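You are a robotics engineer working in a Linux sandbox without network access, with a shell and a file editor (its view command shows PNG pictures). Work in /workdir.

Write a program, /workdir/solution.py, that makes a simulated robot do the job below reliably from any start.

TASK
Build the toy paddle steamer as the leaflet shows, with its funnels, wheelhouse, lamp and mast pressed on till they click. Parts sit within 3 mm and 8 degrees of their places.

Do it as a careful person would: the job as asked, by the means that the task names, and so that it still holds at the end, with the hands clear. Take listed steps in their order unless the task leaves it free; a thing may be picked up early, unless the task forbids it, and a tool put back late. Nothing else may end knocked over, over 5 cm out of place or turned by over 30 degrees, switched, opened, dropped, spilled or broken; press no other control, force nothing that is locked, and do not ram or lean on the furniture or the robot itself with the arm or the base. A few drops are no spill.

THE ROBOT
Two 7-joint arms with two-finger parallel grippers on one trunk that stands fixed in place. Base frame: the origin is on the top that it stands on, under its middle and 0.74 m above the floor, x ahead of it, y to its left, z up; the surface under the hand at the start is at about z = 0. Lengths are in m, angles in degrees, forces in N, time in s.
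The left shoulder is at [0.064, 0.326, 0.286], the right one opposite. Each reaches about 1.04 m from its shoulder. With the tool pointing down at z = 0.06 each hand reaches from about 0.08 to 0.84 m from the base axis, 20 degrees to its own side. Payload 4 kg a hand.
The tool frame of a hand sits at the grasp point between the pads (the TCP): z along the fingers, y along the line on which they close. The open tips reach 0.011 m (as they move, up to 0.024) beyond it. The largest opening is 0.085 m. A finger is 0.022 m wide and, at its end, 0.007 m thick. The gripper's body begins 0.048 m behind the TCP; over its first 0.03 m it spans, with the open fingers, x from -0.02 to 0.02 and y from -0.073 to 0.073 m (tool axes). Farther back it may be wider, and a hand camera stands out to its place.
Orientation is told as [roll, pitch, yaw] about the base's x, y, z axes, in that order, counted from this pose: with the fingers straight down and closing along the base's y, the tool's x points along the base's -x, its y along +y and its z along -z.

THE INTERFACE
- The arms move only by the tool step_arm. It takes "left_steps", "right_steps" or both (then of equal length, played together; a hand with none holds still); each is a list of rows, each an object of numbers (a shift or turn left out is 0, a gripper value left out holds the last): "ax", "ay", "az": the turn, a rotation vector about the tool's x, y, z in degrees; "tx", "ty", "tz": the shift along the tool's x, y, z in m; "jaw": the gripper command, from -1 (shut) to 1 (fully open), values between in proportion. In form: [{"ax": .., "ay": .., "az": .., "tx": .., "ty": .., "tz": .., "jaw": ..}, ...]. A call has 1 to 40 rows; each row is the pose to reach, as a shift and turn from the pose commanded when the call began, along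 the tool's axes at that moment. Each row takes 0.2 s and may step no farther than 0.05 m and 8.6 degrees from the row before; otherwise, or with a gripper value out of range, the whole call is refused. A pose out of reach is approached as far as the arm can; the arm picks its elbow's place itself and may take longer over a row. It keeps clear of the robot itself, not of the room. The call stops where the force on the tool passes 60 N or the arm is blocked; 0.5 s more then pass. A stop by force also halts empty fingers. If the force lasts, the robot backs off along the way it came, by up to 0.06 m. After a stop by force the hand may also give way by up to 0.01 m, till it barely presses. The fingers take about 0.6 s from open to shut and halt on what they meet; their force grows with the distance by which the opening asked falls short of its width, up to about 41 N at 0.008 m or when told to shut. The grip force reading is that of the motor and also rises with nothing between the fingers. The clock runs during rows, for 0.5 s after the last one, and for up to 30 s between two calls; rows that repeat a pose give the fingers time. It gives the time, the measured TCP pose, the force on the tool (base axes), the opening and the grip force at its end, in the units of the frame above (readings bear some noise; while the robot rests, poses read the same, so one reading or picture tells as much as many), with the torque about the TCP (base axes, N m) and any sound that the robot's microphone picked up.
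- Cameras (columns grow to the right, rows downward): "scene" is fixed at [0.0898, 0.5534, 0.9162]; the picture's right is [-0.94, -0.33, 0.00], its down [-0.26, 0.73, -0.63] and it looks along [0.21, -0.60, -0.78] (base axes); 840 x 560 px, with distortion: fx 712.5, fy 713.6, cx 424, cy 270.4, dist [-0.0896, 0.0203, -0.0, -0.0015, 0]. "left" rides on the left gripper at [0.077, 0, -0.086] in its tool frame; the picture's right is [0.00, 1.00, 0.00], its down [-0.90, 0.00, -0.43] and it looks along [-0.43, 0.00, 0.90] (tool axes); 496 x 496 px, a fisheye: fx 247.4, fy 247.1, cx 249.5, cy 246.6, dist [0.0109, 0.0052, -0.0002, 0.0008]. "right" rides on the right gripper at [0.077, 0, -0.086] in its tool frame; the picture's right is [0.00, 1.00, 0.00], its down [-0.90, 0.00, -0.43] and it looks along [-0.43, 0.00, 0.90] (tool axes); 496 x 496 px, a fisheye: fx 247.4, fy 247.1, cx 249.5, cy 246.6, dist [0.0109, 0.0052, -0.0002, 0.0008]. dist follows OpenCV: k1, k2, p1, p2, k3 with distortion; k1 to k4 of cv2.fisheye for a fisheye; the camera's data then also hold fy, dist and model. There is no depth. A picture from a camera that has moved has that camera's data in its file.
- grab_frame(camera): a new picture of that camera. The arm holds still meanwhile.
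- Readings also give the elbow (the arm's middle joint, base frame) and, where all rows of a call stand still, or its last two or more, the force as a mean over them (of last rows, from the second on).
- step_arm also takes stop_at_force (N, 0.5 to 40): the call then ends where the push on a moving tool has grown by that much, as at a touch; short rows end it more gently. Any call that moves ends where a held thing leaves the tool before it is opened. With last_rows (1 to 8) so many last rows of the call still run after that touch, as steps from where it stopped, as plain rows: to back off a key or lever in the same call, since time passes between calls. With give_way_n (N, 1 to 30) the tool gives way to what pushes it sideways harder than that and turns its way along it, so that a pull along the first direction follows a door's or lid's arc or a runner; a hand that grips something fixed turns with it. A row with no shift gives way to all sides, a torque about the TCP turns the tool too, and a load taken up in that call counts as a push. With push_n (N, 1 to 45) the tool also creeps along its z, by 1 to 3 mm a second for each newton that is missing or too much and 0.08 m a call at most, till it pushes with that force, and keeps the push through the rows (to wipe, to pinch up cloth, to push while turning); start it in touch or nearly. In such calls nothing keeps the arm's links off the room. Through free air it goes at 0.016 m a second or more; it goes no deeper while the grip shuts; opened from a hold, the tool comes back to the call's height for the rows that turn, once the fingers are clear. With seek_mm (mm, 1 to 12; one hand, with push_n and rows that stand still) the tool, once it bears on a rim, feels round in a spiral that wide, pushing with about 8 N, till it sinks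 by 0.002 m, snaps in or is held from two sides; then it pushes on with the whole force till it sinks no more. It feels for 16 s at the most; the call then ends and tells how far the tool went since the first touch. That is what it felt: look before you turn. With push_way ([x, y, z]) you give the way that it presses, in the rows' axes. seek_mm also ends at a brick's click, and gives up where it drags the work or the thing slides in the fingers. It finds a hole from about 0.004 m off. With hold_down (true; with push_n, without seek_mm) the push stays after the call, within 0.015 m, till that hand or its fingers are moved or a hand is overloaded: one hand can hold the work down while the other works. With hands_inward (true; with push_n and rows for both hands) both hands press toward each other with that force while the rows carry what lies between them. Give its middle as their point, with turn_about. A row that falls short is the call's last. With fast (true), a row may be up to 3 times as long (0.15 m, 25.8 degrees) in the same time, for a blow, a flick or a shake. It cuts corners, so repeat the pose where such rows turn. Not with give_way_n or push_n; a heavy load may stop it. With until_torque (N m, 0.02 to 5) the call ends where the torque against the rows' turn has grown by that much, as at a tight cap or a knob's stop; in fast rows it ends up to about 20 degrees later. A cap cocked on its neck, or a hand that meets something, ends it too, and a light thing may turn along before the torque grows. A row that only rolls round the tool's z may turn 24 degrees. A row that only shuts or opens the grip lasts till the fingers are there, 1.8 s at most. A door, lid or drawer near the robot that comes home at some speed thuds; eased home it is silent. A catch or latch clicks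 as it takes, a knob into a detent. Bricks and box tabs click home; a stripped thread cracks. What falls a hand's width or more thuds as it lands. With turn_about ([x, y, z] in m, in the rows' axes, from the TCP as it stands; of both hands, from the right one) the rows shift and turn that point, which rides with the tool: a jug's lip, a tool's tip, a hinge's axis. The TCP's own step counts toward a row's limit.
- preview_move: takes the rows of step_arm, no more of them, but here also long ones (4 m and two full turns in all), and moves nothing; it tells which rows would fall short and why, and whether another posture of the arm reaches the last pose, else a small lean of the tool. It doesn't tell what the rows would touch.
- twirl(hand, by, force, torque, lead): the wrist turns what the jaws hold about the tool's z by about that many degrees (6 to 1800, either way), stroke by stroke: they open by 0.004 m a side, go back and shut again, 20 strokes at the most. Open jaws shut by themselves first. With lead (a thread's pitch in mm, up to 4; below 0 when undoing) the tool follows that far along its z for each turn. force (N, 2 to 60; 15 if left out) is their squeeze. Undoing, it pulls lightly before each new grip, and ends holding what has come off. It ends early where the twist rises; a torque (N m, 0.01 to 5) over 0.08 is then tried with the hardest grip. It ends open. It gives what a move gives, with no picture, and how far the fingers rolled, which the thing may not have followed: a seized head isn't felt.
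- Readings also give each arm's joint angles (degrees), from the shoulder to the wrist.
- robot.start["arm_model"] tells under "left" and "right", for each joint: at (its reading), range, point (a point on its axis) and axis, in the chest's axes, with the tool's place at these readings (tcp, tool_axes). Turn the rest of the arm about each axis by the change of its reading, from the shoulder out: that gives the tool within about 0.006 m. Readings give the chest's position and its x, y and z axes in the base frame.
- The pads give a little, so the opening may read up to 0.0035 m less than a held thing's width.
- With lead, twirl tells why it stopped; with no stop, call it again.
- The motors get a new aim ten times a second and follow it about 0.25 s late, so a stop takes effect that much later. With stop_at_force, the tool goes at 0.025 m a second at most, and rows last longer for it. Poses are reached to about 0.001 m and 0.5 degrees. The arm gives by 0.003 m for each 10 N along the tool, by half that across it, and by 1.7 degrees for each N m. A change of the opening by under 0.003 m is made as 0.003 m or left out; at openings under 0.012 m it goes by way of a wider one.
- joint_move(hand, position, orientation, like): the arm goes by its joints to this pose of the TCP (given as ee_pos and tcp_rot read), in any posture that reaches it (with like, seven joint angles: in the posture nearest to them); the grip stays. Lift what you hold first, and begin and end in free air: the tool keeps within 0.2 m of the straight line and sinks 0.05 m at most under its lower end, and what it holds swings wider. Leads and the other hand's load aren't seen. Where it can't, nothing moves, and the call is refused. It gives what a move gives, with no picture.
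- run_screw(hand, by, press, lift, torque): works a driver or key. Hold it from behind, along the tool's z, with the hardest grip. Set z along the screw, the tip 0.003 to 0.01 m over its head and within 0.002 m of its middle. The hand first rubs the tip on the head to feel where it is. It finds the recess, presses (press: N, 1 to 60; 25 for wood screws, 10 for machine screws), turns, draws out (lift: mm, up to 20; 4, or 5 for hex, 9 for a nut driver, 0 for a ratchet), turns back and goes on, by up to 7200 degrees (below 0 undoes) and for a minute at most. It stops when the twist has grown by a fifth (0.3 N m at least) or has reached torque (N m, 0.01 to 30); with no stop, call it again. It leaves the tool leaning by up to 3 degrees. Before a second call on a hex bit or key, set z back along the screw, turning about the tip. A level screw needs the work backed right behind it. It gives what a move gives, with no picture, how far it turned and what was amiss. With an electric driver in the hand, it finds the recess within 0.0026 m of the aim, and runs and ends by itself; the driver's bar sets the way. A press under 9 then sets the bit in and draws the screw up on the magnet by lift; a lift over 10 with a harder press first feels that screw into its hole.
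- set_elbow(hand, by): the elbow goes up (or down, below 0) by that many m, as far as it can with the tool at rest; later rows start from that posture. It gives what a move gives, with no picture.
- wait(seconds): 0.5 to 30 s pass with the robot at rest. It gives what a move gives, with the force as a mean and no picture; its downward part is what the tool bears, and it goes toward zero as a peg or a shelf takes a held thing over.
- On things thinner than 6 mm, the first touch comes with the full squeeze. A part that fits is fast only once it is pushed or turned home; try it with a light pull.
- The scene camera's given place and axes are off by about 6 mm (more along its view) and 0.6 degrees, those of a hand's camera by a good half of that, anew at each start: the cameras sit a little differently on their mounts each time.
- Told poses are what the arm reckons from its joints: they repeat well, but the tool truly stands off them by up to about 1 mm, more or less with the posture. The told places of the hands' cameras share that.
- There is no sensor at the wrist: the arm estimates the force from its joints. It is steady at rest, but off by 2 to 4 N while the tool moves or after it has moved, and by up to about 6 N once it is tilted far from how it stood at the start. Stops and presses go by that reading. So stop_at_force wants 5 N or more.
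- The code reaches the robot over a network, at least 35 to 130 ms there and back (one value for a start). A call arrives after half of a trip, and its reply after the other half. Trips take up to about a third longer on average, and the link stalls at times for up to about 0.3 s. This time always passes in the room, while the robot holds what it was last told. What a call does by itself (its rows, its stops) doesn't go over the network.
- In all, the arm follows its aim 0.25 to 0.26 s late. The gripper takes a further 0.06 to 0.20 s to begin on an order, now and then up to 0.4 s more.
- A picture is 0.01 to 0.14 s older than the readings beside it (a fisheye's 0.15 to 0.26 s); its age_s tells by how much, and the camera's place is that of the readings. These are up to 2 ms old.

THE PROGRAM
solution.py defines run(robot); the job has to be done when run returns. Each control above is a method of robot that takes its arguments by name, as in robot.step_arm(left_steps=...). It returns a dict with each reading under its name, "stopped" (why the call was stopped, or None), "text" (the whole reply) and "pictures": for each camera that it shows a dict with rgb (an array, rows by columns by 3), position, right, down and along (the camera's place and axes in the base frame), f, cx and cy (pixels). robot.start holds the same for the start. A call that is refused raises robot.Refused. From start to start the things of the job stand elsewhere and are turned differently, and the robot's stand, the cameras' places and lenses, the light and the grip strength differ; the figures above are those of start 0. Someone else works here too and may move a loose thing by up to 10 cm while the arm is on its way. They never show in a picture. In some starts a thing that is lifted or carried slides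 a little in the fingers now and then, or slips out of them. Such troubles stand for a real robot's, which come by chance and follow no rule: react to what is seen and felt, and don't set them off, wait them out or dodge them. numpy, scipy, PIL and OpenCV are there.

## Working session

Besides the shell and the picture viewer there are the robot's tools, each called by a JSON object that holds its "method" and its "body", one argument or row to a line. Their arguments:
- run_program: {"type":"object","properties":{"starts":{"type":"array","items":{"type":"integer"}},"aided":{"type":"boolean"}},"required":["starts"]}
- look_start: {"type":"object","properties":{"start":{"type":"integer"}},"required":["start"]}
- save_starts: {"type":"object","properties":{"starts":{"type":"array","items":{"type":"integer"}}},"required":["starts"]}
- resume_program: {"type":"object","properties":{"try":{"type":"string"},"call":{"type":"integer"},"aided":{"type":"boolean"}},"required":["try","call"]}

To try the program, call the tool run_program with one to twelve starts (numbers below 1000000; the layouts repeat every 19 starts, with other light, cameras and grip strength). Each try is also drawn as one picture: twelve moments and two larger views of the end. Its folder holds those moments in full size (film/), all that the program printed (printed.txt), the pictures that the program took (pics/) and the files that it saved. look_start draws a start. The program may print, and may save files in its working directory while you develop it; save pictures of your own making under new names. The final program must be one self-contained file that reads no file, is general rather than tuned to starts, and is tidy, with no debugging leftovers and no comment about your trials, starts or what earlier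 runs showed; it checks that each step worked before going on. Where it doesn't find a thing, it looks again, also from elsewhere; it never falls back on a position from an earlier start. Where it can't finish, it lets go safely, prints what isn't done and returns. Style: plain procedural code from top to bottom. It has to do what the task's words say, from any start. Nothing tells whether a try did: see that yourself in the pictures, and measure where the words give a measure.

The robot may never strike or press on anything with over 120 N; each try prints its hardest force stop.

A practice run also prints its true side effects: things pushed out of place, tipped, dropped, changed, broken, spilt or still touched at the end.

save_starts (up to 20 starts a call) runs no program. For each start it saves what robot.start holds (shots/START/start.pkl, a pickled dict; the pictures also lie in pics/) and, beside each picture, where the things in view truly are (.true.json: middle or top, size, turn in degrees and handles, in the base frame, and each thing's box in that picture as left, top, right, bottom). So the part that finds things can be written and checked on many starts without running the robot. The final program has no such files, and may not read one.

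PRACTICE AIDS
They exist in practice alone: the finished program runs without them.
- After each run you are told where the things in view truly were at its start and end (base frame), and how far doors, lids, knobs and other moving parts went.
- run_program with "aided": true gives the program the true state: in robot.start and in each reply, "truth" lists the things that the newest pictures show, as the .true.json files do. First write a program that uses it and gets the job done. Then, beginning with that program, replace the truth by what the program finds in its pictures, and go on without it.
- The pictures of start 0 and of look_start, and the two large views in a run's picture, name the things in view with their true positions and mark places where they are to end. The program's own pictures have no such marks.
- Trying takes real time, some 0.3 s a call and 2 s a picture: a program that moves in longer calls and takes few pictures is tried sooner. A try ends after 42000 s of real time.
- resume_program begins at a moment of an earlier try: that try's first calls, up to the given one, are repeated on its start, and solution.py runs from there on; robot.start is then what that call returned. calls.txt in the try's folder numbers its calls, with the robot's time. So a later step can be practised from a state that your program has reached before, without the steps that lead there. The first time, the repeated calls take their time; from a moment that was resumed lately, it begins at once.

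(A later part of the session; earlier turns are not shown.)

{"method": "run_program", "body": {
  "starts": [108,109,110,111,112,113,114,115,116,117]
}}

```text
start 108: the program ran to its end; ended at 1300 s after 573 calls; force stops 0; side effects: none; picture: runs/017_start108/film.png
truly, at the start (base frame, m): paddle wheel axle middle [0.454, 0.284, 0.037], turned -4.0 degrees; main deck middle [0.405, -0.025, 0.025], turned -90.0 degrees; boat saloon middle [0.195, 0.062, 0.022], turned -60.0 degrees; upper deck middle [0.202, -0.316, 0.018], turned 79.0 degrees; funnel top middle [0.159, 0.268, 0.015], turned -170.0 degrees; funnel top middle [0.439, -0.194, 0.015], turned -2.0 degrees; wheelhouse roof middle [0.263, 0.319, 0.014], turned -7.0 degrees; lifeboat middle [0.205, -0.155, 0.016], turned -90.0 degrees; lifebuoy ring middle [0.241, 0.162, 0.014], turned -151.0 degrees; lifebuoy ring middle [0.296, -0.22, 0.014], turned -102.0 degrees; cargo barrel middle [0.531, -0.367, 0.01], turned 17.0 degrees; boat flag middle [0.401, -0.394, 0.01], turned -3.0 degrees; boat funnel middle [0.326, 0.147, 0.021], turned 167.0 degrees; boat funnel middle [0.368, -0.204, 0.021], turned 78.0 degrees; boat wheelhouse middle [0.355, 0.259, 0.024], turned 162.0 degrees; boat lamp middle [0.129, 0.192, 0.008], turned 106.0 degrees
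truly, at the end (base frame, m): paddle wheel axle middle [0.303, -0.005, 0.041], turned -90.0 degrees; main deck middle [0.305, -0.022, 0.065], turned -90.0 degrees; boat saloon middle [0.304, -0.003, 0.072], turned 89.0 degrees; upper deck middle [0.304, -0.004, 0.094], turned -91.0 degrees; funnel top middle [0.304, -0.026, 0.137], turned -60.0 degrees; funnel top middle [0.304, 0.018, 0.137], turned -23.0 degrees; wheelhouse roof middle [0.303, -0.06, 0.125], turned 86.0 degrees; lifeboat middle [0.304, 0.051, 0.101], turned 89.0 degrees; lifebuoy ring middle [0.304, 0.089, 0.064], turned 157.0 degrees; lifebuoy ring middle [0.304, 0.088, 0.073], turned 141.0 degrees; cargo barrel middle [0.304, -0.101, 0.069], turned -69.0 degrees; boat flag middle [0.305, -0.121, 0.129], turned -91.0 degrees; boat funnel middle [0.304, 0.019, 0.117], turned -44.0 degrees; boat funnel middle [0.305, -0.025, 0.117], turned -135.0 degrees; boat wheelhouse middle [0.304, -0.06, 0.116], turned -90.0 degrees; boat lamp middle [0.304, -0.06, 0.139], turned -94.0 degrees
3.6] F [2. 2. 0.] w10.0 el9
    517 1225s/2607 r down 4 [ 307.2 -132.9  126.4] F [0. 1. 4.] w10.0 el9
  short 0.2
    518 1226s/2622 r press 6 [ 307.4 -133.6  122.1] F [-3. -4. 26.] w10.0 el9 {'heard': 'snap'}
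    520 1228s/2642 r press 1 [ 308.2 -133.2  121.1] F [ 1.  0. 10.] w10.0 el9
    526 1233s/2678 r true_up 3 [ 307.5 -133.1  121.2] F [ 3. -1.  6.] w10.0 el9
    531 1237s/2701 r true_up 2 [ 305.5 -133.   121.5] F [ 3. -2.  6.] w10.0 el9
  aside [130.8  -0.1] yaws [-90.2, -90.4, -89.8]
    536 1241s/2723 r set_fingers 1 [ 305.  -132.9  121.5] F [0. 1. 1.] w15.2 el9
    537 1242s/2725 r rise 4 [ 303.3 -132.3  169.2] F [-0. -0. -1.] w15.2 el6
  seen mast True True 0.75 hull [-0.2 -0.5 -0. ] [ 0.  -0.   0.3] off [-0.7  0.2 -1.2] [ 0.1 -0.8 -0. ]
STEP 17 flag call 541 MB 274
  plan flag (2.4, 'right', 0.006, 8, 8) 0.6s
    542 1250s/2735 r travel 14 [ 414.2 -395.6   63.4] F [ 1. -0.  1.] w25.2 el47
  close 544 True 0.99 [ 400.1 -394.5   10. ] moved [-0.2  0.4 -0. ] [0. 0. 1.]
  plan flag (1.92, 'right', 0.006, 8, 8) 0.3s
    545 1255s/2743 r take 2 [ 413.9 -394.4   54.1] F [2. 0. 0.] w25.2 el47
    546 1256s/2745 r take 4 [ 413.5 -394.    36.8] F [2. 1. 1.] w25.2 el47
    547 1257s/2746 r set_fingers 1 [ 414.7 -394.6   37. ] F [2. 1. 2.] w12.8 el47
    548 1259s/2748 r rise 3 [ 414.6 -394.6   62. ] F [1. 1. 0.] w12.8 el46
    549 1264s/2759 r travel 26 [ 304.6 -136.   187.3] F [ 0.  1. -0.] w12.8 el33
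    552 1270s/2772 l look_across 14 [250.6  10.1 195.9] F [-2. -2.  1.] w85.2 el23
  held True 0.93 hull [-0.3 -0.1  0. ] [-0.   0.   0.3] slid [ 0.4 -0.3 -1. ] [0.8 0.3 4.7] off [ 0.9 -0.5 32.4] [ 0.  -0.2 -5. ]
    555 1274s/2779 r line_up 1 [ 306.2 -135.4  186.6] F [ 2.  1. -1.] w12.8 el35
  held True 0.88 hull [-0.  -0.1  0. ] [-0.  0. -0.] slid [0.  0.2 0.1] [ 0.4 -0.  -0.2] off [ 0.4  1.  31.5] [0.4 0.  0.2]
    560 1281s/2795 r down 7 [ 305.1 -135.3  173.8] F [ 1.  0. -0.] w12.8 el39
    561 1283s/2799 r down 6 [ 305.6 -135.   155.9] F [-1.  2.  4.] w12.8 el45
  short 0.7
  aside [130.6  -0.4] yaws [-89.6, -89.9, -90.6]
    566 1287s/2818 r set_fingers 1 [ 305.8 -134.8  154.6] F [ 0.  2. -0.] w19.2 el46
    567 1288s/2819 r rise 4 [ 306.2 -134.9  204.8] F [1. 2. 0.] w19.2 el28
  seen flag True True 0.96 hull [-0.   0.2  0. ] [ 0.  -0.  -0.1] off [-0.3 -0.2  0.3] [-0.1 -0.1 -0.7]
    572 1296s/2830 l park 18 [380.1 472.9 239.7] F [-2. -2. -1.] w85.2 el15
    573 1300s/2833 r park 13 [ 380.2 -472.6  240.2] F [0. 1. 0.] w19.2 el79
The steamer is built.

start 109: the program ran to its end; ended at 1036 s after 465 calls; force stops 0; side effects: none; picture: runs/017_start109/film.png
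truly, at the start (base frame, m): paddle wheel axle middle [0.182, 0.188, 0.033], turned -27.0 degrees; main deck middle [0.455, -0.025, 0.025], turned -90.0 degrees; boat saloon middle [0.25, -0.02, 0.022], turned -90.0 degrees; upper deck middle [0.21, -0.255, 0.018], turned -21.0 degrees; funnel top middle [0.56, 0.254, 0.006], turned 128.0 degrees; funnel top middle [0.413, -0.294, 0.015], turned 44.0 degrees; wheelhouse roof middle [0.284, 0.328, 0.014], turned 145.0 degrees; lifeboat middle [0.254, -0.133, 0.016], turned -119.0 degrees; lifebuoy ring middle [0.286, 0.079, 0.014], turned -52.0 degrees; lifebuoy ring middle [0.32, -0.22, 0.014], turned -90.0 degrees; cargo barrel middle [0.365, -0.39, 0.01], turned -22.0 degrees; boat flag middle [0.233, -0.37, 0.019], turned 85.0 degrees; boat funnel middle [0.392, 0.187, 0.021], turned 122.0 degrees; boat funnel middle [0.441, -0.227, 0.021], turned 160.0 degrees; boat wheelhouse middle [0.419, 0.297, 0.024], turned -144.0 degrees; boat lamp middle [0.21, 0.303, 0.017], turned 1.0 degrees
truly, at the end (base frame, m): paddle wheel axle middle [0.354, -0.002, 0.041], turned -89.0 degrees; main deck middle [0.355, -0.023, 0.065], turned -89.0 degrees; boat saloon middle [0.354, -0.003, 0.072], turned -88.0 degrees; upper deck middle [0.354, -0.004, 0.094], turned -87.0 degrees; funnel top middle [0.354, 0.018, 0.137], turned 98.0 degrees; funnel top middle [0.354, -0.026, 0.137], turned 79.0 degrees; wheelhouse roof middle [0.357, -0.06, 0.125], turned -135.0 degrees; lifeboat middle [0.351, 0.052, 0.101], turned 93.0 degrees; lifebuoy ring middle [0.351, 0.089, 0.064], turned -124.0 degrees; lifebuoy ring middle [0.351, 0.088, 0.073], turned 147.0 degrees; cargo barrel middle [0.357, -0.101, 0.069], turned -8.0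 degrees; boat flag middle [0.357, -0.121, 0.129], turned -90.0 degrees; boat funnel middle [0.354, 0.019, 0.117], turned -30.0 degrees; boat funnel middle [0.355, -0.025, 0.117], turned -149.0 degrees; boat wheelhouse middle [0.357, -0.06, 0.116], turned -87.0 degrees; boat lamp middle [0.357, -0.06, 0.139], turned -141.0 degrees
[-0.5  1.9 -0.6] off [-0.5 -0.6 22.2] [-1.4 -1.3  0. ]
    419 959s/2092 r down 8 [ 357.1 -132.4  133.4] F [-1. -0.  0.] w10.0 el17
    420 960s/2097 r down 4 [ 357.6 -132.4  126.6] F [-2. -3.  4.] w10.0 el17
  short 0.4
    421 962s/2109 r press 6 [ 358.1 -133.   123.5] F [-4. -6. 28.] w10.0 el17 {'heard': 'snap'}
    423 964s/2120 r press 1 [ 358.6 -132.5  123.5] F [-1. -2. 10.] w10.0 el17
    425 966s/2131 r press 1 [ 358.7 -132.3  123.7] F [ 1. -1.  3.] w10.0 el17
  aside [130.7   0.3] yaws [-88.8, -88.6, -87.4]
    431 970s/2150 r set_fingers 1 [ 357.6 -132.2  122.7] F [0. 0. 1.] w15.2 el16
    432 972s/2151 r rise 4 [ 357.2 -132.3  171.4] F [-0. -2.  1.] w15.5 el13
  seen mast True True 0.83 hull [-0.2 -0.   0. ] [0. 0. 0.] off [ 0.2  0.1 -0.1] [-0.3 -0.3 -0. ]
STEP 17 flag call 436 MB 258
  plan flag (2.07, 'right', 0.006, 37, 37) 0.4s
    437 980s/2164 r travel 17 [ 235.7 -365.8   72.4] F [ 0. -2. -0.] w25.3 el108
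  close 439 True 1.19 [ 233.7 -370.7   19. ] moved [-0.1 -0.1 -0. ] [ 0.   0.  -0.9]
  plan flag (1.59, 'right', 0.006, 37, 37) 0.2s
    440 986s/2173 r take 2 [ 235.9 -365.7   63.9] F [ 0. -2.  0.] w25.5 el108
    441 988s/2175 r take 5 [ 236.  -365.9   38.4] F [ 0. -1. -0.] w25.3 el110
    442 989s/2176 r set_fingers 1 [ 236.  -365.9   38.5] F [ 0. -1.  0.] w12.7 el109
    443 990s/2178 r rise 3 [ 235.6 -366.2   63.5] F [ 1. -2. -0.] w12.7 el108
    444 991s/2181 r raise_elbow 0 [ 236.5 -366.1   63. ] F [-0.  0.  0.] w12.7 el62
    445 998s/2191 l park 31 [380.1 472.5 240.1] F [-0. -0. -0.] w85.3 el11
    446 1004s/2201 r travel 29 [ 355.7 -125.7  179.9] F [ 0. -1.  1.] w12.7 el45
    449 1011s/2214 l look_across 16 [474.6  77.8 171.9] F [-1. -0.  1.] w85.3 el89
  held True 0.87 hull [ 0.2  0.4 -0. ] [ 0.   0.  -0.2] slid [0.4 0.5 0.6] [ 0.3 -0.3  2.9] off [-0.5  2.  30.8] [ 1.5  0.4 -2.3]
    452 1015s/2227 r down 7 [ 354.1 -126.9  167.4] F [-1. -1. -1.] w12.7 el47
    453 1017s/2233 r down 6 [ 354.4 -126.7  148.8] F [ 1. -1.  3.] w12.7 el48
  short -0.1
  aside [130.5  -0.2] yaws [-89.0, -89.0, -87.4]
    458 1021s/2249 r set_fingers 1 [ 354.7 -126.6  147.8] F [-0.  0.  2.] w19.2 el48
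    459 1022s/2250 r rise 4 [ 354.1 -126.7  198.2] F [1. 1. 2.] w19.2 el46
  seen flag True True 0.97 hull [-0.2 -0.  -0. ] [ 0.   0.  -0.1] off [ 0.3  0.2 -0. ] [ 0.7 -0.1 -0.7]
    464 1030s/2262 l park 15 [379.5 473.5 240.3] F [ 0. -1.  0.] w85.3 el15
    465 1036s/2268 r park 27 [ 379.1 -472.9  240.7] F [-0. -0.  0.] w19.2 el10
The steamer is built.

start 110: the program ran to its end; ended at 1135 s after 515 calls; force stops 0; side effects: none; picture: runs/017_start110/film.png
truly, at the start (base frame, m): paddle wheel axle middle [0.2, 0.23, 0.037], turned -103.0 degrees; main deck middle [0.405, -0.025, 0.025], turned -90.0 degrees; boat saloon middle [0.2, -0.02, 0.022], turned -90.0 degrees; upper deck middle [0.272, -0.298, 0.018], turned 161.0 degrees; funnel top middle [0.386, 0.252, 0.015], turned 4.0 degrees; funnel top middle [0.573, -0.289, 0.006], turned 128.0 degrees; wheelhouse roof middle [0.599, 0.274, 0.005], turned -130.0 degrees; lifeboat middle [0.268, -0.198, 0.016], turned 88.0 degrees; lifebuoy ring middle [0.328, 0.144, 0.014], turned -26.0 degrees; lifebuoy ring middle [0.33, -0.218, 0.014], turned 171.0 degrees; cargo barrel middle [0.178, -0.11, 0.019], turned -146.0 degrees; boat flag middle [0.115, -0.269, 0.01], turned 178.0 degrees; boat funnel middle [0.218, 0.07, 0.021], turned 54.0 degrees; boat funnel middle [0.409, -0.212, 0.021], turned 35.0 degrees; boat wheelhouse middle [0.175, 0.317, 0.024], turned 79.0 degrees; boat lamp middle [0.444, 0.23, 0.017], turned -136.0 degrees
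truly, at the end (base frame, m): paddle wheel axle middle [0.302, -0.006, 0.041], turned -90.0 degrees; main deck middle [0.305, -0.025, 0.065], turned -90.0 degrees; boat saloon middle [0.304, -0.006, 0.072], turned -90.0 degrees; upper deck middle [0.304, -0.006, 0.094], turned -90.0 degrees; funnel top middle [0.304, 0.017, 0.137], turned -5.0 degrees; funnel top middle [0.304, -0.027, 0.137], turned 149.0 degrees; wheelhouse roof middle [0.304, -0.062, 0.125], turned 153.0 degrees; lifeboat middle [0.304, 0.05, 0.101], turned -88.0 degrees; lifebuoy ring middle [0.304, 0.086, 0.073], turned 98.0 degrees; cargo barrel middle [0.305, -0.103, 0.069], turned 80.0 degrees; boat flag middle [0.305, -0.124, 0.129], turned -89.0 degrees; boat funnel middle [0.305, 0.017, 0.117], turned -59.0 degrees; boat funnel middle [0.305, -0.027, 0.117], turned -149.0 degrees; boat wheelhouse middle [0.304, -0.062, 0.116], turned -90.0 degrees; boat lamp middle [0.304, -0.062, 0.139], turned -62.0 degrees; boat mast middle [0.306, -0.136, 0.101], turned -54.0 degrees
 slid [-1.1  0.2 -0.1] [-0.   1.8  0.8] off [ 0.2  0.3 23.2] [-0.4 -1.7 -0. ]
    462 1053s/2269 r down 9 [ 307.3 -134.1  133.3] F [ 0. -0.  1.] w9.9 el27
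    463 1055s/2274 r down 4 [ 307.2 -134.2  126.7] F [-0.  0.  6.] w9.9 el28
  short 1.1
    464 1056s/2290 r press 6 [ 307.3 -135.1  122.4] F [-4. -4. 27.] w9.9 el28 {'heard': 'snap'}
    466 1058s/2308 r press 1 [ 307.6 -134.5  121.7] F [ 2. -1.  7.] w9.9 el28
    472 1063s/2336 r true_up 2 [ 307.3 -134.4  121.7] F [1. 0. 6.] w9.9 el29
    477 1066s/2358 r true_up 1 [ 306.8 -134.3  121.9] F [4. 0. 5.] w9.9 el29
  aside [130.9   0.3] yaws [-89.4, -89.5, -90.1]
    482 1071s/2380 r set_fingers 1 [ 306.4 -134.3  121.9] F [2. 0. 0.] w14.5 el29
    483 1072s/2381 r rise 4 [ 306.  -134.3  170.3] F [ 0.  0. -3.] w14.5 el24
  seen mast True True 0.73 hull [ 0.1  0.  -0. ] [-0.  -0.   0.1] off [ 0.1 -0.4 -0.2] [-0.3 -0.1 -0. ]
STEP 17 flag call 487 MB 276
  plan flag (3.11, 'right', 0.006, 45, 45) 0.6s
    488 1080s/2393 r travel 13 [ 116.  -266.9   63.7] F [ 2. -0.  1.] w25.7 el24
  close 490 True 1.07 [ 115.6 -269.4   10. ] moved [ 1.2 -0.4 -0. ] [ 0.  0. -0.]
  plan flag (2.55, 'right', 0.006, 45, 45) 0.2s
    491 1085s/2404 r take 2 [ 115.9 -265.7   53.5] F [2. 0. 1.] w25.7 el26
    492 1087s/2406 r take 6 [ 115.1 -265.5   26.8] F [ 1. -0.  2.] w25.7 el27
    493 1088s/2407 r set_fingers 1 [ 115.2 -265.4   26.8] F [2. 0. 2.] w13.2 el26
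    494 1089s/2409 r rise 3 [ 115.9 -265.4   51.5] F [ 2.  0. -2.] w13.2 el25
    495 1094s/2417 l park 18 [379.6 472.5 239.3] F [0. 0. 2.] w85.1 el16
    496 1099s/2426 r travel 22 [ 300.9 -123.8  177.2] F [ 1.  0. -0.] w13.2 el62
    499 1108s/2443 l look_across 23 [ 426.3 -124.3  159.7] F [-3. -0.  0.] w85.1 el1
  held True 0.86 hull [-0.1  0.6 -0. ] [ 0.   0.  -0.1] slid [ 1.2  0.1 -0.4] [-0.2 -1.3  2.5] off [-0.3 -0.7 31.1] [ 2.3 -0.7 -1.1]
    502 1112s/2452 r down 7 [ 302.6 -123.6  165.1] F [3. 0. 0.] w13.2 el65
    503 1114s/2460 r down 6 [ 302.4 -124.7  146.3] F [0. 0. 5.] w13.2 el65
  short 0.1
  aside [130.6  -0.1] yaws [-89.1, -89.3, -90.2]
    508 1118s/2489 r set_fingers 1 [ 302.4 -124.8  146.4] F [0. 0. 2.] w19.1 el65
    509 1119s/2491 r rise 4 [ 302.5 -124.6  195.9] F [ 2.  0. -3.] w19.1 el61
  seen flag True True 1.01 hull [0. 0. 0.] [-0.   0.  -0.1] off [ 0.1 -0.6 -0.2] [0.2 0.1 0.8]
    514 1128s/2504 l park 22 [379.9 471.7 239.5] F [-0. -1.  3.] w85.1 el31
    515 1135s/2510 r park 29 [ 379.2 -472.6  240.3] F [ 1.  2. -1.] w19.1 el9
The steamer is built.

start 111: the program ran to its end; ended at 1381 s after 607 calls; force stops 0; side effects: none; picture: runs/017_start111/film.png
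truly, at the start (base frame, m): paddle wheel axle middle [0.306, 0.208, 0.037], turned 85.0 degrees; main deck middle [0.405, -0.025, 0.025], turned -90.0 degrees; boat saloon middle [0.2, -0.02, 0.022], turned -90.0 degrees; upper deck middle [0.2, -0.275, 0.018], turned -90.0 degrees; funnel top middle [0.227, 0.354, 0.006], turned 170.0 degrees; funnel top middle [0.312, -0.294, 0.015], turned 6.0 degrees; wheelhouse roof middle [0.186, 0.215, 0.014], turned -103.0 degrees; lifeboat middle [0.205, -0.155, 0.016], turned -90.0 degrees; lifebuoy ring middle [0.21, 0.086, 0.014], turned 176.0 degrees; lifebuoy ring middle [0.27, -0.22, 0.014], turned -90.0 degrees; cargo barrel middle [0.096, -0.239, 0.01], turned -71.0 degrees; boat flag middle [0.366, -0.372, 0.019], turned 104.0 degrees; boat funnel middle [0.283, 0.138, 0.021], turned 10.0 degrees; boat funnel middle [0.315, -0.19, 0.021], turned 179.0 degrees; boat wheelhouse middle [0.445, 0.255, 0.024], turned -2.0 degrees; boat lamp middle [0.485, 0.303, 0.008], turned -59.0 degrees
truly, at the end (base frame, m): paddle wheel axle middle [0.302, -0.005, 0.041], turned -90.0 degrees; main deck middle [0.305, -0.023, 0.065], turned -90.0 degrees; boat saloon middle [0.304, -0.004, 0.072], turned -90.0 degrees; upper deck middle [0.304, -0.004, 0.094], turned -90.0 degrees; funnel top middle [0.304, -0.026, 0.137], turned 159.0 degrees; funnel top middle [0.304, 0.018, 0.137], turned -22.0 degrees; wheelhouse roof middle [0.303, -0.061, 0.125], turned 23.0 degrees; lifeboat middle [0.304, 0.051, 0.101], turned 89.0 degrees; lifebuoy ring middle [0.304, 0.088, 0.064], turned 147.0 degrees; lifebuoy ring middle [0.304, 0.088, 0.073], turned 147.0 degrees; cargo barrel middle [0.304, -0.101, 0.069], turned 150.0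 degrees; boat flag middle [0.305, -0.12, 0.129], turned -90.0 degrees; boat funnel middle [0.304, 0.019, 0.117], turned 0.0 degrees; boat funnel middle [0.305, -0.025, 0.117], turned -180.0 degrees; boat wheelhouse middle [0.304, -0.06, 0.116], turned 90.0 degrees; boat lamp middle [0.304, -0.06, 0.139], turned -60.0 degrees
555 1301s/2666 r down 9 [ 306.  -132.9  134. ] F [-1.  1.  1.] w10.1 el22
    556 1303s/2675 r down 4 [ 306.2 -133.1  126.5] F [-3. -2.  2.] w10.1 el22 {'stopped': 'stopped in row 4 (right hand): the force on the tool changed by as much as was asked; the commanded pose now l'}
  short 0.4
    557 1305s/2691 r press 6 [ 306.5 -134.1  122.3] F [-5. -7. 26.] w10.1 el23 {'heard': 'snap'}
    559 1307s/2712 r press 1 [ 307.  -133.6  121.6] F [-2. -2.  6.] w10.1 el23
    565 1312s/2747 r true_up 2 [ 306.9 -133.4  121.6] F [-0. -0.  7.] w10.1 el22
    570 1316s/2771 r true_up 2 [ 305.4 -133.2  121.8] F [ 0. -1.  7.] w10.1 el23
  aside [130.7  -0.4] yaws [-90.1, -90.3, -89.7]
    575 1321s/2799 r set_fingers 1 [ 305.1 -133.1  121.7] F [-1.  1.  2.] w15.2 el22
    576 1322s/2800 r rise 4 [ 304.1 -133.2  169.7] F [-3.  1.  1.] w15.2 el15
  seen mast True True 0.74 hull [-0.2 -0.1  0. ] [-0.   0.   0.2] off [ 0.1 -0.2 -0.5] [-0.4 -0.2  0. ]
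STEP 17 flag call 580 MB 285
  plan flag (1.23, 'right', 0.006, 6, 7) 0.5s
    581 1333s/2815 r travel 27 [ 362.7 -361.8   72.8] F [-2.  1.  2.] w25.3 el92
  close 583 True 0.93 [ 365.5 -372.1   19.1] moved [ 0.9 -0.5 -0.7] [-1.8 -1.9 -2.3]
  plan flag (0.84, 'right', 0.006, 7, 7) 0.2s
    584 1340s/2828 r take 2 [ 363.3 -362.1   63.2] F [-1. -0.  0.] w25.3 el85
    585 1342s/2829 r take 6 [ 363.6 -361.8   37.8] F [-1.  0.  1.] w25.3 el81
    586 1343s/2834 r set_fingers 1 [ 363.7 -361.7   38. ] F [-1. -0.  2.] w13.1 el81
    587 1344s/2837 r rise 3 [ 363.3 -361.3   63.2] F [-2.  2.  0.] w13.1 el83
    588 1350s/2847 r travel 24 [ 302.9 -131.4  179.1] F [-1.  2. -1.] w13.1 el8
    591 1357s/2861 l look_across 18 [379.   63.6 212.3] F [2. 0. 4.] w85.1 el20
  held True 1.1 hull [-0.1 -0.2 -0. ] [-0.   0.   0.1] slid [-1.8 -0.7  1. ] [-0.3 -0.7  0.8] off [ 1.4 -0.8 30.7] [ 0.6 -0.7 -1. ]
    594 1361s/2873 r down 7 [ 303.5 -131.   167.2] F [-0.  1.  1.] w13.1 el5
    595 1363s/2884 r down 6 [ 303.7 -131.   148.3] F [-0.  1.  1.] w13.1 el5
  short -0.3
  aside [131.1  -0.5] yaws [-89.7, -90.0, -90.4]
    600 1367s/2906 r set_fingers 1 [ 303.8 -130.8  148.5] F [-0.  1.  1.] w19.2 el5
    601 1369s/2908 r rise 4 [ 303.1 -131.3  198.9] F [-1.  0.  0.] w19.2 el6
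  seen flag True True 0.87 hull [ 0.1 -0.1  0. ] [-0.  -0.  -0.1] off [-0.6  0.5 -0.7] [ 0.3 -0.5 -0.4]
    606 1377s/2918 l park 21 [378.9 473.7 239.7] F [ 1. -1.  1.] w85.1 el30
    607 1381s/2921 r park 13 [ 380.3 -472.7  238.6] F [-3. -0.  1.] w19.2 el31
The steamer is built.

start 112: the program ran to its end; ended at 1132 s after 530 calls; force stops 0; side effects: none; picture: runs/017_start112/film.png
truly, at the start (base frame, m): paddle wheel axle middle [0.16, 0.212, 0.037], turned -5.0 degrees; main deck middle [0.405, -0.025, 0.025], turned -90.0 degrees; boat saloon middle [0.22, -0.023, 0.022], turned 98.0 degrees; upper deck middle [0.284, -0.321, 0.018], turned -17.0 degrees; funnel top middle [0.547, 0.306, 0.006], turned 164.0 degrees; funnel top middle [0.447, -0.349, 0.015], turned -52.0 degrees; wheelhouse roof middle [0.251, 0.278, 0.014], turned 80.0 degrees; lifeboat middle [0.205, -0.155, 0.016], turned -90.0 degrees; lifebuoy ring middle [0.3, 0.173, 0.014], turned -176.0 degrees; lifebuoy ring middle [0.382, -0.209, 0.014], turned 149.0 degrees; cargo barrel middle [0.498, -0.269, 0.01], turned 52.0 degrees; boat flag middle [0.248, -0.408, 0.01], turned 15.0 degrees; boat funnel middle [0.397, 0.151, 0.021], turned -2.0 degrees; boat funnel middle [0.335, -0.22, 0.032], turned -90.0 degrees; boat wheelhouse middle [0.341, 0.234, 0.024], turned -12.0 degrees; boat lamp middle [0.251, 0.37, 0.008], turned -137.0 degrees
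truly, at the end (base frame, m): paddle wheel axle middle [0.302, -0.005, 0.041], turned -90.0 degrees; main deck middle [0.305, -0.024, 0.065], turned -89.0 degrees; boat saloon middle [0.304, -0.005, 0.072], turned 91.0 degrees; upper deck middle [0.304, -0.005, 0.094], turned -89.0 degrees; funnel top middle [0.304, 0.017, 0.137], turned 100.0 degrees; funnel top middle [0.305, -0.027, 0.137], turned 1.0 degrees; wheelhouse roof middle [0.305, -0.061, 0.125], turned 162.0 degrees; lifeboat middle [0.303, 0.05, 0.101], turned 91.0 degrees; lifebuoy ring middle [0.302, 0.087, 0.064], turned 137.0 degrees; lifebuoy ring middle [0.303, 0.086, 0.073], turned 1.0 degrees; cargo barrel middle [0.306, -0.103, 0.069], turned 53.0 degrees; boat flag middle [0.307, -0.123, 0.129], turned -90.0 degrees; boat funnel middle [0.305, 0.018, 0.117], turned -29.0 degrees; boat funnel middle [0.305, -0.026, 0.117], turned -49.0 degrees; boat wheelhouse middle [0.305, -0.061, 0.116], turned -89.0 degrees; boat lamp middle [0.305, -0.061, 0.139], turned -85.0 degrees
 305.9 -134.4  147.8] F [ 0. -1.  2.] w9.9 el9
  held True 0.65 hull [-0.2  0.1 -0. ] [-0.   0.   0.1] slid [ 0.6  0.6 -2. ] [-0.2  0.6  0.6] off [ 0.7 -0.6 24.1] [-0.3 -0.5 -0. ]
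    488 1066s/2357 r down 9 [ 306.3 -134.6  131.7] F [0. 0. 1.] w9.9 el10
    489 1068s/2366 r down 4 [ 306.2 -134.3  126.3] F [ 0. -1.  2.] w9.9 el10 {'stopped': 'stopped in row 4 (right hand): the force on the tool changed by as much as was asked; the commanded pose now l'}
  short 2.3
    490 1070s/2383 r press 6 [ 307.  -134.3  122.9] F [-3. -4. 26.] w9.9 el10 {'heard': 'snap'}
    492 1072s/2402 r press 1 [ 307.2 -134.1  122.4] F [1. 1. 6.] w9.9 el10
  aside [130.9   0.1] yaws [-89.5, -89.6, -89.0]
    498 1077s/2437 r set_fingers 1 [ 307.2 -134.5  122.6] F [-0. -0.  1.] w14.4 el11
    499 1079s/2438 r rise 4 [ 306.1 -134.9  170.1] F [ 0. -1.  0.] w14.4 el10
  seen mast True True 0.7 hull [ 0.  -0.3  0. ] [0.  0.  0.2] off [ 0.5 -0.3 -0.2] [-0.4 -0.7  0. ]
STEP 17 flag call 503 MB 267
  plan flag (1.85, 'right', 0.006, 23, 23) 0.5s
    504 1087s/2449 r travel 15 [ 261.1 -403.9   64. ] F [-0. -0.  2.] w25.5 el27
  close 506 True 0.97 [ 247.5 -407.8   10. ] moved [-0.2  0.5 -0. ] [0.  0.  1.2]
  plan flag (1.4, 'right', 0.006, 23, 23) 0.2s
    507 1092s/2458 r take 2 [ 261.5 -402.9   54.4] F [-0. -1.  1.] w25.5 el28
    508 1093s/2460 r take 5 [ 261.  -403.3   32.4] F [0. 0. 2.] w25.5 el32
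    509 1094s/2461 r set_fingers 1 [ 262.1 -403.2   32.6] F [0. 0. 1.] w13.3 el30
    510 1096s/2463 r rise 3 [ 261.7 -403.2   57.8] F [-0.  0.  0.] w13.3 el31
    511 1103s/2475 r travel 32 [ 306.1 -138.8  182.5] F [-0. -0.  1.] w13.3 el13
    514 1108s/2487 l look_across 10 [293.6   1.6 188.7] F [-1.  2.  1.] w85.1 el63
  held True 1.02 hull [-0.4  0.5  0. ] [ 0.  -0.   0.4] slid [ 0.2 -0.1 -0.3] [0.1 1.8 0.9] off [ 1.7 -1.5 31.5] [ 0.2 -1.6 -1.3]
    517 1113s/2500 r down 7 [ 307.5 -137.8  170.8] F [-1. -1.  1.] w13.3 el16
    518 1115s/2505 r down 7 [ 307.2 -137.7  151.7] F [-1. -0.  5.] w13.3 el19
  short 0.3
  aside [130.9  -0.4] yaws [-88.9, -89.2, -89.2]
    523 1119s/2531 r set_fingers 1 [ 307.  -137.5  150.3] F [-1. -1.  1.] w17.9 el18
    524 1120s/2533 r rise 4 [ 306.4 -137.6  200.5] F [-1. -1.  1.] w17.9 el12
  seen flag True True 0.89 hull [-0. -0. -0.] [-0.  0.  0.] off [-0.2  0.1 -0.1] [ 0.6  0.8 -0.8]
    529 1128s/2543 l park 18 [379.3 472.8 239.5] F [-0.  1.  0.] w85.1 el7
    530 1132s/2546 r park 14 [ 379.9 -472.4  240.6] F [ 0. -0. -0.] w17.9 el40
The steamer is built.

start 113: the program ran to its end; ended at 1261 s after 571 calls; force stops 0; side effects: none; picture: runs/017_start113/film.png
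truly, at the start (base frame, m): paddle wheel axle middle [0.158, 0.209, 0.033], turned -133.0 degrees; main deck middle [0.405, -0.025, 0.025], turned -90.0 degrees; boat saloon middle [0.2, -0.02, 0.022], turned -90.0 degrees; upper deck middle [0.192, -0.343, 0.018], turned 49.0 degrees; funnel top middle [0.447, 0.345, 0.012], turned -40.0 degrees; funnel top middle [0.499, -0.397, 0.006], turned 152.0 degrees; wheelhouse roof middle [0.216, 0.318, 0.014], turned -73.0 degrees; lifeboat middle [0.199, -0.227, 0.016], turned 42.0 degrees; lifebuoy ring middle [0.205, 0.11, 0.014], turned -90.0 degrees; lifebuoy ring middle [0.385, -0.217, 0.014], turned -57.0 degrees; cargo barrel middle [0.373, -0.408, 0.01], turned -9.0 degrees; boat flag middle [0.514, -0.284, 0.01], turned -2.0 degrees; boat funnel middle [0.328, 0.173, 0.021], turned -73.0 degrees; boat funnel middle [0.335, -0.22, 0.032], turned -90.0 degrees; boat wheelhouse middle [0.291, 0.227, 0.024], turned -119.0 degrees; boat lamp middle [0.293, 0.377, 0.008], turned 127.0 degrees
truly, at the end (base frame, m): paddle wheel axle middle [0.299, -0.005, 0.041], turned 90.0 degrees; main deck middle [0.304, -0.022, 0.065], turned -90.0 degrees; boat saloon middle [0.304, -0.004, 0.072], turned -91.0 degrees; upper deck middle [0.304, -0.004, 0.094], turned -91.0 degrees; funnel top middle [0.303, 0.018, 0.137], turned -157.0 degrees; funnel top middle [0.303, -0.026, 0.137], turned -156.0 degrees; wheelhouse roof middle [0.302, -0.061, 0.125], turned -1.0 degrees; lifeboat middle [0.304, 0.051, 0.101], turned -90.0 degrees; lifebuoy ring middle [0.303, 0.087, 0.064], turned -123.0 degrees; lifebuoy ring middle [0.303, 0.088, 0.073], turned 147.0 degrees; cargo barrel middle [0.304, -0.101, 0.069], turned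 128.0 degrees; boat flag middle [0.305, -0.121, 0.129], turned -90.0 degrees; boat funnel middle [0.303, 0.019, 0.117], turned 1.0 degrees; boat funnel middle [0.304, -0.025, 0.117], turned -58.0 degrees; boat wheelhouse middle [0.302, -0.06, 0.116], turned -91.0 degrees; boat lamp middle [0.302, -0.06, 0.139], turned 108.0 degrees
 34.] w10.0 el3
    512 1178s/2709 r press 0 [ 313.  -132.1  107.1] F [-2. -2. 31.] w10.0 el4 {'heard': 'snap'}
    513 1179s/2718 r press 1 [ 312.9 -131.8  107.3] F [ 1.  0. 10.] w10.0 el3
    519 1184s/2764 r true_up 5 [ 309.4 -131.7  107.2] F [ 1. -1.  7.] w10.0 el4
    524 1188s/2796 r true_up 2 [ 307.  -131.9  107.3] F [-1.  1.  8.] w10.0 el4
  aside [130.8  -0.5] yaws [-89.4, -89.8, -91.2]
    529 1193s/2830 r set_fingers 1 [ 306.7 -131.9  107.4] F [-2.  2. -0.] w15.6 el4
    530 1195s/2832 r rise 4 [ 305.7 -132.5  155.2] F [-1.  3.  0.] w15.6 el4
  seen mast True True 0.81 hull [-0.2  0.   0. ] [0.  0.  0.1] off [-1.   0.5 -1.4] [-0.1 -0.2  0. ]
STEP 17 flag call 534 MB 273
  plan flag (2.2, 'right', 0.006, 8, 7) 0.7s
    535 1203s/2845 r travel 14 [ 515.4 -287.1   62.5] F [-1.  3. -2.] w25.6 el7
  close 537 True 0.97 [ 513.6 -284.4   10. ] moved [-0.1 -0.2  0. ] [ 0.  -0.  -0.2]
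  plan flag (1.71, 'right', 0.006, 8, 7) 0.3s
    538 1209s/2854 r take 2 [ 515.8 -288.    53.6] F [1. 3. 0.] w25.6 el8
    539 1210s/2856 r take 5 [ 515.8 -287.6   29. ] F [-1.  2.  0.] w25.6 el5
    540 1212s/2857 r set_fingers 1 [ 516.  -287.7   28.9] F [-1.  1.  1.] w13.7 el3
    541 1213s/2859 r rise 3 [ 515.8 -287.6   53.4] F [ 0.  2. -1.] w13.7 el5
    542 1218s/2868 r travel 25 [ 300.8 -124.4  179.5] F [-2.  1. -0.] w13.7 el42
    545 1226s/2883 l look_across 24 [368.8  10.3 200.2] F [1. 2. 2.] w84.8 el18
  held True 0.93 hull [ 0.2 -0.7  0. ] [-0.  -0.   0.1] slid [-1.3  1.3  3. ] [ 0.5  1.5 -2.9] off [-0.1 -0.1 28.8] [ 0.4 -1.2  3.2]
    548 1230s/2890 r line_up 1 [ 301.1 -125.7  183.4] F [-0.  3.  1.] w13.7 el41
  held True 0.97 hull [-0.2 -0.   0. ] [ 0.   0.  -0.1] slid [ 1.9 -0.  -2.7] [-0.1 -1.   0.3] off [ 1.9  0.1 35.2] [-0.2  0.9 -0.3]
    553 1237s/2905 r down 9 [ 301.1 -123.7  166.2] F [-1.  1. -0.] w13.7 el47
    554 1239s/2909 r down 6 [ 301.  -123.1  147.7] F [-1.  0.  2.] w13.7 el51
  short -0.1
    559 1243s/2933 r true_up 2 [ 301.8 -123.3  147.7] F [-2.  0.  5.] w13.7 el51
  aside [130.8  -0.8] yaws [-89.1, -89.6, -91.1]
    564 1247s/2954 r set_fingers 1 [ 302.1 -123.3  146.5] F [1. 1. 1.] w18.4 el53
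    565 1248s/2956 r rise 4 [ 301.8 -124.   196.8] F [-1.  2. -1.] w18.4 el38
  seen flag True True 0.98 hull [-0. -0. -0.] [-0. -0. -0.] off [-0.4  0.3 -0.2] [ 0.1  0.1 -0.3]
    570 1258s/2967 l park 25 [379.6 472.9 240.3] F [ 2. -1.  2.] w84.8 el33
    571 1261s/2971 r park 13 [ 378.5 -473.1  239.8] F [-1.  2. -1.] w18.4 el81
The steamer is built.

start 114: the program ran to its end; ended at 1223 s after 553 calls; force stops 0; side effects: none; picture: runs/017_start114/film.png
truly, at the start (base frame, m): paddle wheel axle middle [0.271, 0.216, 0.037], turned 93.0 degrees; main deck middle [0.455, -0.025, 0.025], turned -90.0 degrees; boat saloon middle [0.25, -0.02, 0.022], turned -90.0 degrees; upper deck middle [0.231, -0.327, 0.018], turned 115.0 degrees; funnel top middle [0.465, 0.363, 0.006], turned 30.0 degrees; funnel top middle [0.383, -0.247, 0.015], turned -78.0 degrees; wheelhouse roof middle [0.219, 0.289, 0.014], turned -124.0 degrees; lifeboat middle [0.269, -0.144, 0.016], turned 53.0 degrees; lifebuoy ring middle [0.284, 0.103, 0.014], turned 102.0 degrees; lifebuoy ring middle [0.328, -0.199, 0.014], turned -55.0 degrees; cargo barrel middle [0.384, -0.379, 0.019], turned 125.0 degrees; boat flag middle [0.313, -0.328, 0.019], turned -86.0 degrees; boat funnel middle [0.41, 0.18, 0.021], turned -31.0 degrees; boat funnel middle [0.415, -0.199, 0.021], turned 114.0 degrees; boat wheelhouse middle [0.434, 0.238, 0.024], turned -168.0 degrees; boat lamp middle [0.491, 0.138, 0.017], turned 159.0 degrees
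truly, at the end (base frame, m): paddle wheel axle middle [0.433, 0.001, 0.041], turned 87.0 degrees; main deck middle [0.43, -0.018, 0.065], turned -93.0 degrees; boat saloon middle [0.43, 0.001, 0.072], turned 87.0 degrees; upper deck middle [0.43, 0.001, 0.094], turned -93.0 degrees; funnel top middle [0.428, -0.021, 0.137], turned 46.0 degrees; funnel top middle [0.43, 0.024, 0.137], turned -114.0 degrees; wheelhouse roof middle [0.426, -0.055, 0.125], turned -17.0 degrees; lifeboat middle [0.432, 0.056, 0.101], turned -93.0 degrees; lifebuoy ring middle [0.435, 0.093, 0.073], turned -173.0 degrees; cargo barrel middle [0.425, -0.096, 0.069], turned 77.0 degrees; boat flag middle [0.424, -0.116, 0.129], turned -93.0 degrees; boat funnel middle [0.431, 0.024, 0.117], turned -3.0 degrees; boat funnel middle [0.429, -0.02, 0.117], turned -167.0 degrees; boat wheelhouse middle [0.427, -0.055, 0.116], turned -92.0 degrees; boat lamp middle [0.427, -0.055, 0.139], turned -121.0 degrees; boat mast middle [0.424, -0.128, 0.101], turned -75.0 degrees
   0.1] slid [-0.3 -0.3 -0.8] [-0.1  0.4  0.3] off [ 0.8  0.1 23.1] [-0.1 -0.4 -0. ]
    499 1142s/2617 r down 8 [ 421.1 -129.1  133.6] F [1. 4. 2.] w9.7 el22
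    500 1143s/2623 r down 4 [ 421.6 -128.8  126.3] F [-1.  1.  6.] w9.7 el22
  short 1.1
    501 1145s/2635 r press 6 [ 422.7 -129.1  123.8] F [-5. -3. 29.] w9.7 el22 {'heard': 'snap'}
    503 1147s/2654 r press 1 [ 423.  -128.9  123.1] F [-0.  0. 11.] w9.7 el22
    505 1149s/2671 r press 1 [ 422.5 -128.7  123.3] F [1. 1. 4.] w9.7 el22
    511 1154s/2701 r true_up 2 [ 422.2 -128.7  123.1] F [-1.  2.  5.] w9.7 el22
    516 1158s/2726 r true_up 2 [ 422.9 -128.9  123.4] F [-2.  1.  5.] w9.7 el22
  aside [130.8  -0.5] yaws [-92.5, -92.8, -93.3]
    521 1161s/2743 r set_fingers 1 [ 423.5 -129.5  122. ] F [-0.  2.  2.] w14.4 el22
    522 1163s/2744 r rise 4 [ 423.  -129.4  171. ] F [ 0.  1. -0.] w14.4 el21
  seen mast True True 0.74 hull [0.1 0.  0. ] [ 0.  -0.  -0.1] off [ 0.9 -0.4  0.2] [-0.3 -0.6 -0. ]
STEP 17 flag call 526 MB 268
  plan flag (1.63, 'right', 0.006, 22, 23) 0.4s
    527 1173s/2757 r travel 27 [ 315.4 -347.6   72.9] F [2. 1. 2.] w25.6 el23
  close 529 True 0.98 [ 312.8 -326.9   19. ] moved [-1.2  0.3  0. ] [-0.   0.   1.9]
  plan flag (1.15, 'right', 0.006, 23, 23) 0.2s
    530 1180s/2769 r take 2 [ 315.9 -345.5   63.5] F [0. 1. 3.] w25.6 el23
    531 1182s/2770 r take 5 [ 316.5 -345.8   39.3] F [3. 2. 3.] w25.6 el19
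    532 1183s/2772 r set_fingers 1 [ 316.7 -345.9   39.2] F [3. 2. 2.] w13.2 el20
    533 1184s/2774 r rise 3 [ 316.3 -346.    64.3] F [ 1. -1. -2.] w13.2 el23
    534 1187s/2780 r travel 12 [ 425.  -135.3  180.7] F [1. 2. 1.] w13.2 el11
    537 1198s/2801 l look_across 40 [369.9  15.5 195.9] F [-2.  1.  2.] w85.3 el89
  held True 1.26 hull [0.2 0.6 0. ] [-0.  -0.  -0.1] slid [0.9 0.  0.1] [0.  0.5 0.8] off [ 0.8 -0.5 31.2] [-0.2 -0.6 -0.6]
    540 1203s/2812 r down 7 [ 425.5 -134.6  167.5] F [1. 2. 2.] w13.2 el10
    541 1205s/2818 r down 6 [ 425.9 -135.2  149.3] F [ 1. -0.  5.] w13.2 el9
  short 0.3
  aside [130.6  -0.7] yaws [-92.6, -93.1, -93.1]
    546 1210s/2845 r set_fingers 1 [ 426.1 -135.2  149.3] F [1. 0. 1.] w18.1 el9
    547 1212s/2847 r rise 4 [ 425.7 -135.   198.2] F [ 1.  2. -3.] w18.1 el10
  seen flag True True 0.95 hull [-0.2 -0.1  0. ] [ 0.  0. -0.] off [-0.   0.4  0. ] [ 0.6  0.4 -0.1]
    552 1220s/2857 l park 17 [379.7 473.  240.1] F [-1.  0. -0.] w85.3 el15
    553 1223s/2861 r park 13 [ 379.7 -472.5  240.1] F [1. 2. 0.] w18.1 el23
The steamer is built.

start 115: the program ran to its end; ended at 1440 s after 657 calls; force stops 0; side effects: none; picture: runs/017_start115/film.png
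truly, at the start (base frame, m): paddle wheel axle middle [0.29, 0.221, 0.037], turned 81.0 degrees; main deck middle [0.455, -0.025, 0.025], turned -90.0 degrees; boat saloon middle [0.25, -0.02, 0.022], turned -90.0 degrees; upper deck middle [0.209, -0.366, 0.018], turned 17.0 degrees; funnel top middle [0.351, 0.347, 0.012], turned 33.0 degrees; funnel top middle [0.14, -0.243, 0.006], turned -123.0 degrees; wheelhouse roof middle [0.212, 0.304, 0.014], turned -76.0 degrees; lifeboat middle [0.255, -0.155, 0.016], turned -90.0 degrees; lifebuoy ring middle [0.246, -0.113, 0.014], turned 24.0 degrees; lifebuoy ring middle [0.43, -0.227, 0.014], turned 161.0 degrees; cargo barrel middle [0.579, -0.299, 0.01], turned 160.0 degrees; boat flag middle [0.495, -0.338, 0.019], turned -63.0 degrees; boat funnel middle [0.462, 0.143, 0.021], turned -63.0 degrees; boat funnel middle [0.385, -0.22, 0.032], turned -90.0 degrees; boat wheelhouse middle [0.384, 0.203, 0.024], turned 99.0 degrees; boat lamp middle [0.448, 0.363, 0.008], turned 23.0 degrees
truly, at the end (base frame, m): paddle wheel axle middle [0.355, -0.001, 0.041], turned -89.0 degrees; main deck middle [0.355, -0.02, 0.065], turned -90.0 degrees; boat saloon middle [0.355, -0.001, 0.072], turned -90.0 degrees; upper deck middle [0.354, -0.001, 0.094], turned -89.0 degrees; funnel top middle [0.354, -0.023, 0.137], turned -12.0 degrees; funnel top middle [0.353, 0.021, 0.137], turned 92.0 degrees; wheelhouse roof middle [0.355, -0.057, 0.125], turned 27.0 degrees; lifeboat middle [0.352, 0.055, 0.101], turned 94.0 degrees; lifebuoy ring middle [0.354, 0.091, 0.064], turned -105.0 degrees; lifebuoy ring middle [0.354, 0.091, 0.073], turned -91.0 degrees; cargo barrel middle [0.355, -0.098, 0.069], turned -155.0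 degrees; boat flag middle [0.356, -0.119, 0.129], turned -89.0 degrees; boat funnel middle [0.354, 0.021, 0.117], turned -14.0 degrees; boat funnel middle [0.355, -0.023, 0.117], turned -42.0 degrees; boat wheelhouse middle [0.355, -0.057, 0.116], turned -89.0 degrees; boat lamp middle [0.355, -0.057, 0.139], turned -135.0 degrees
1. -1.] w85.1 el41
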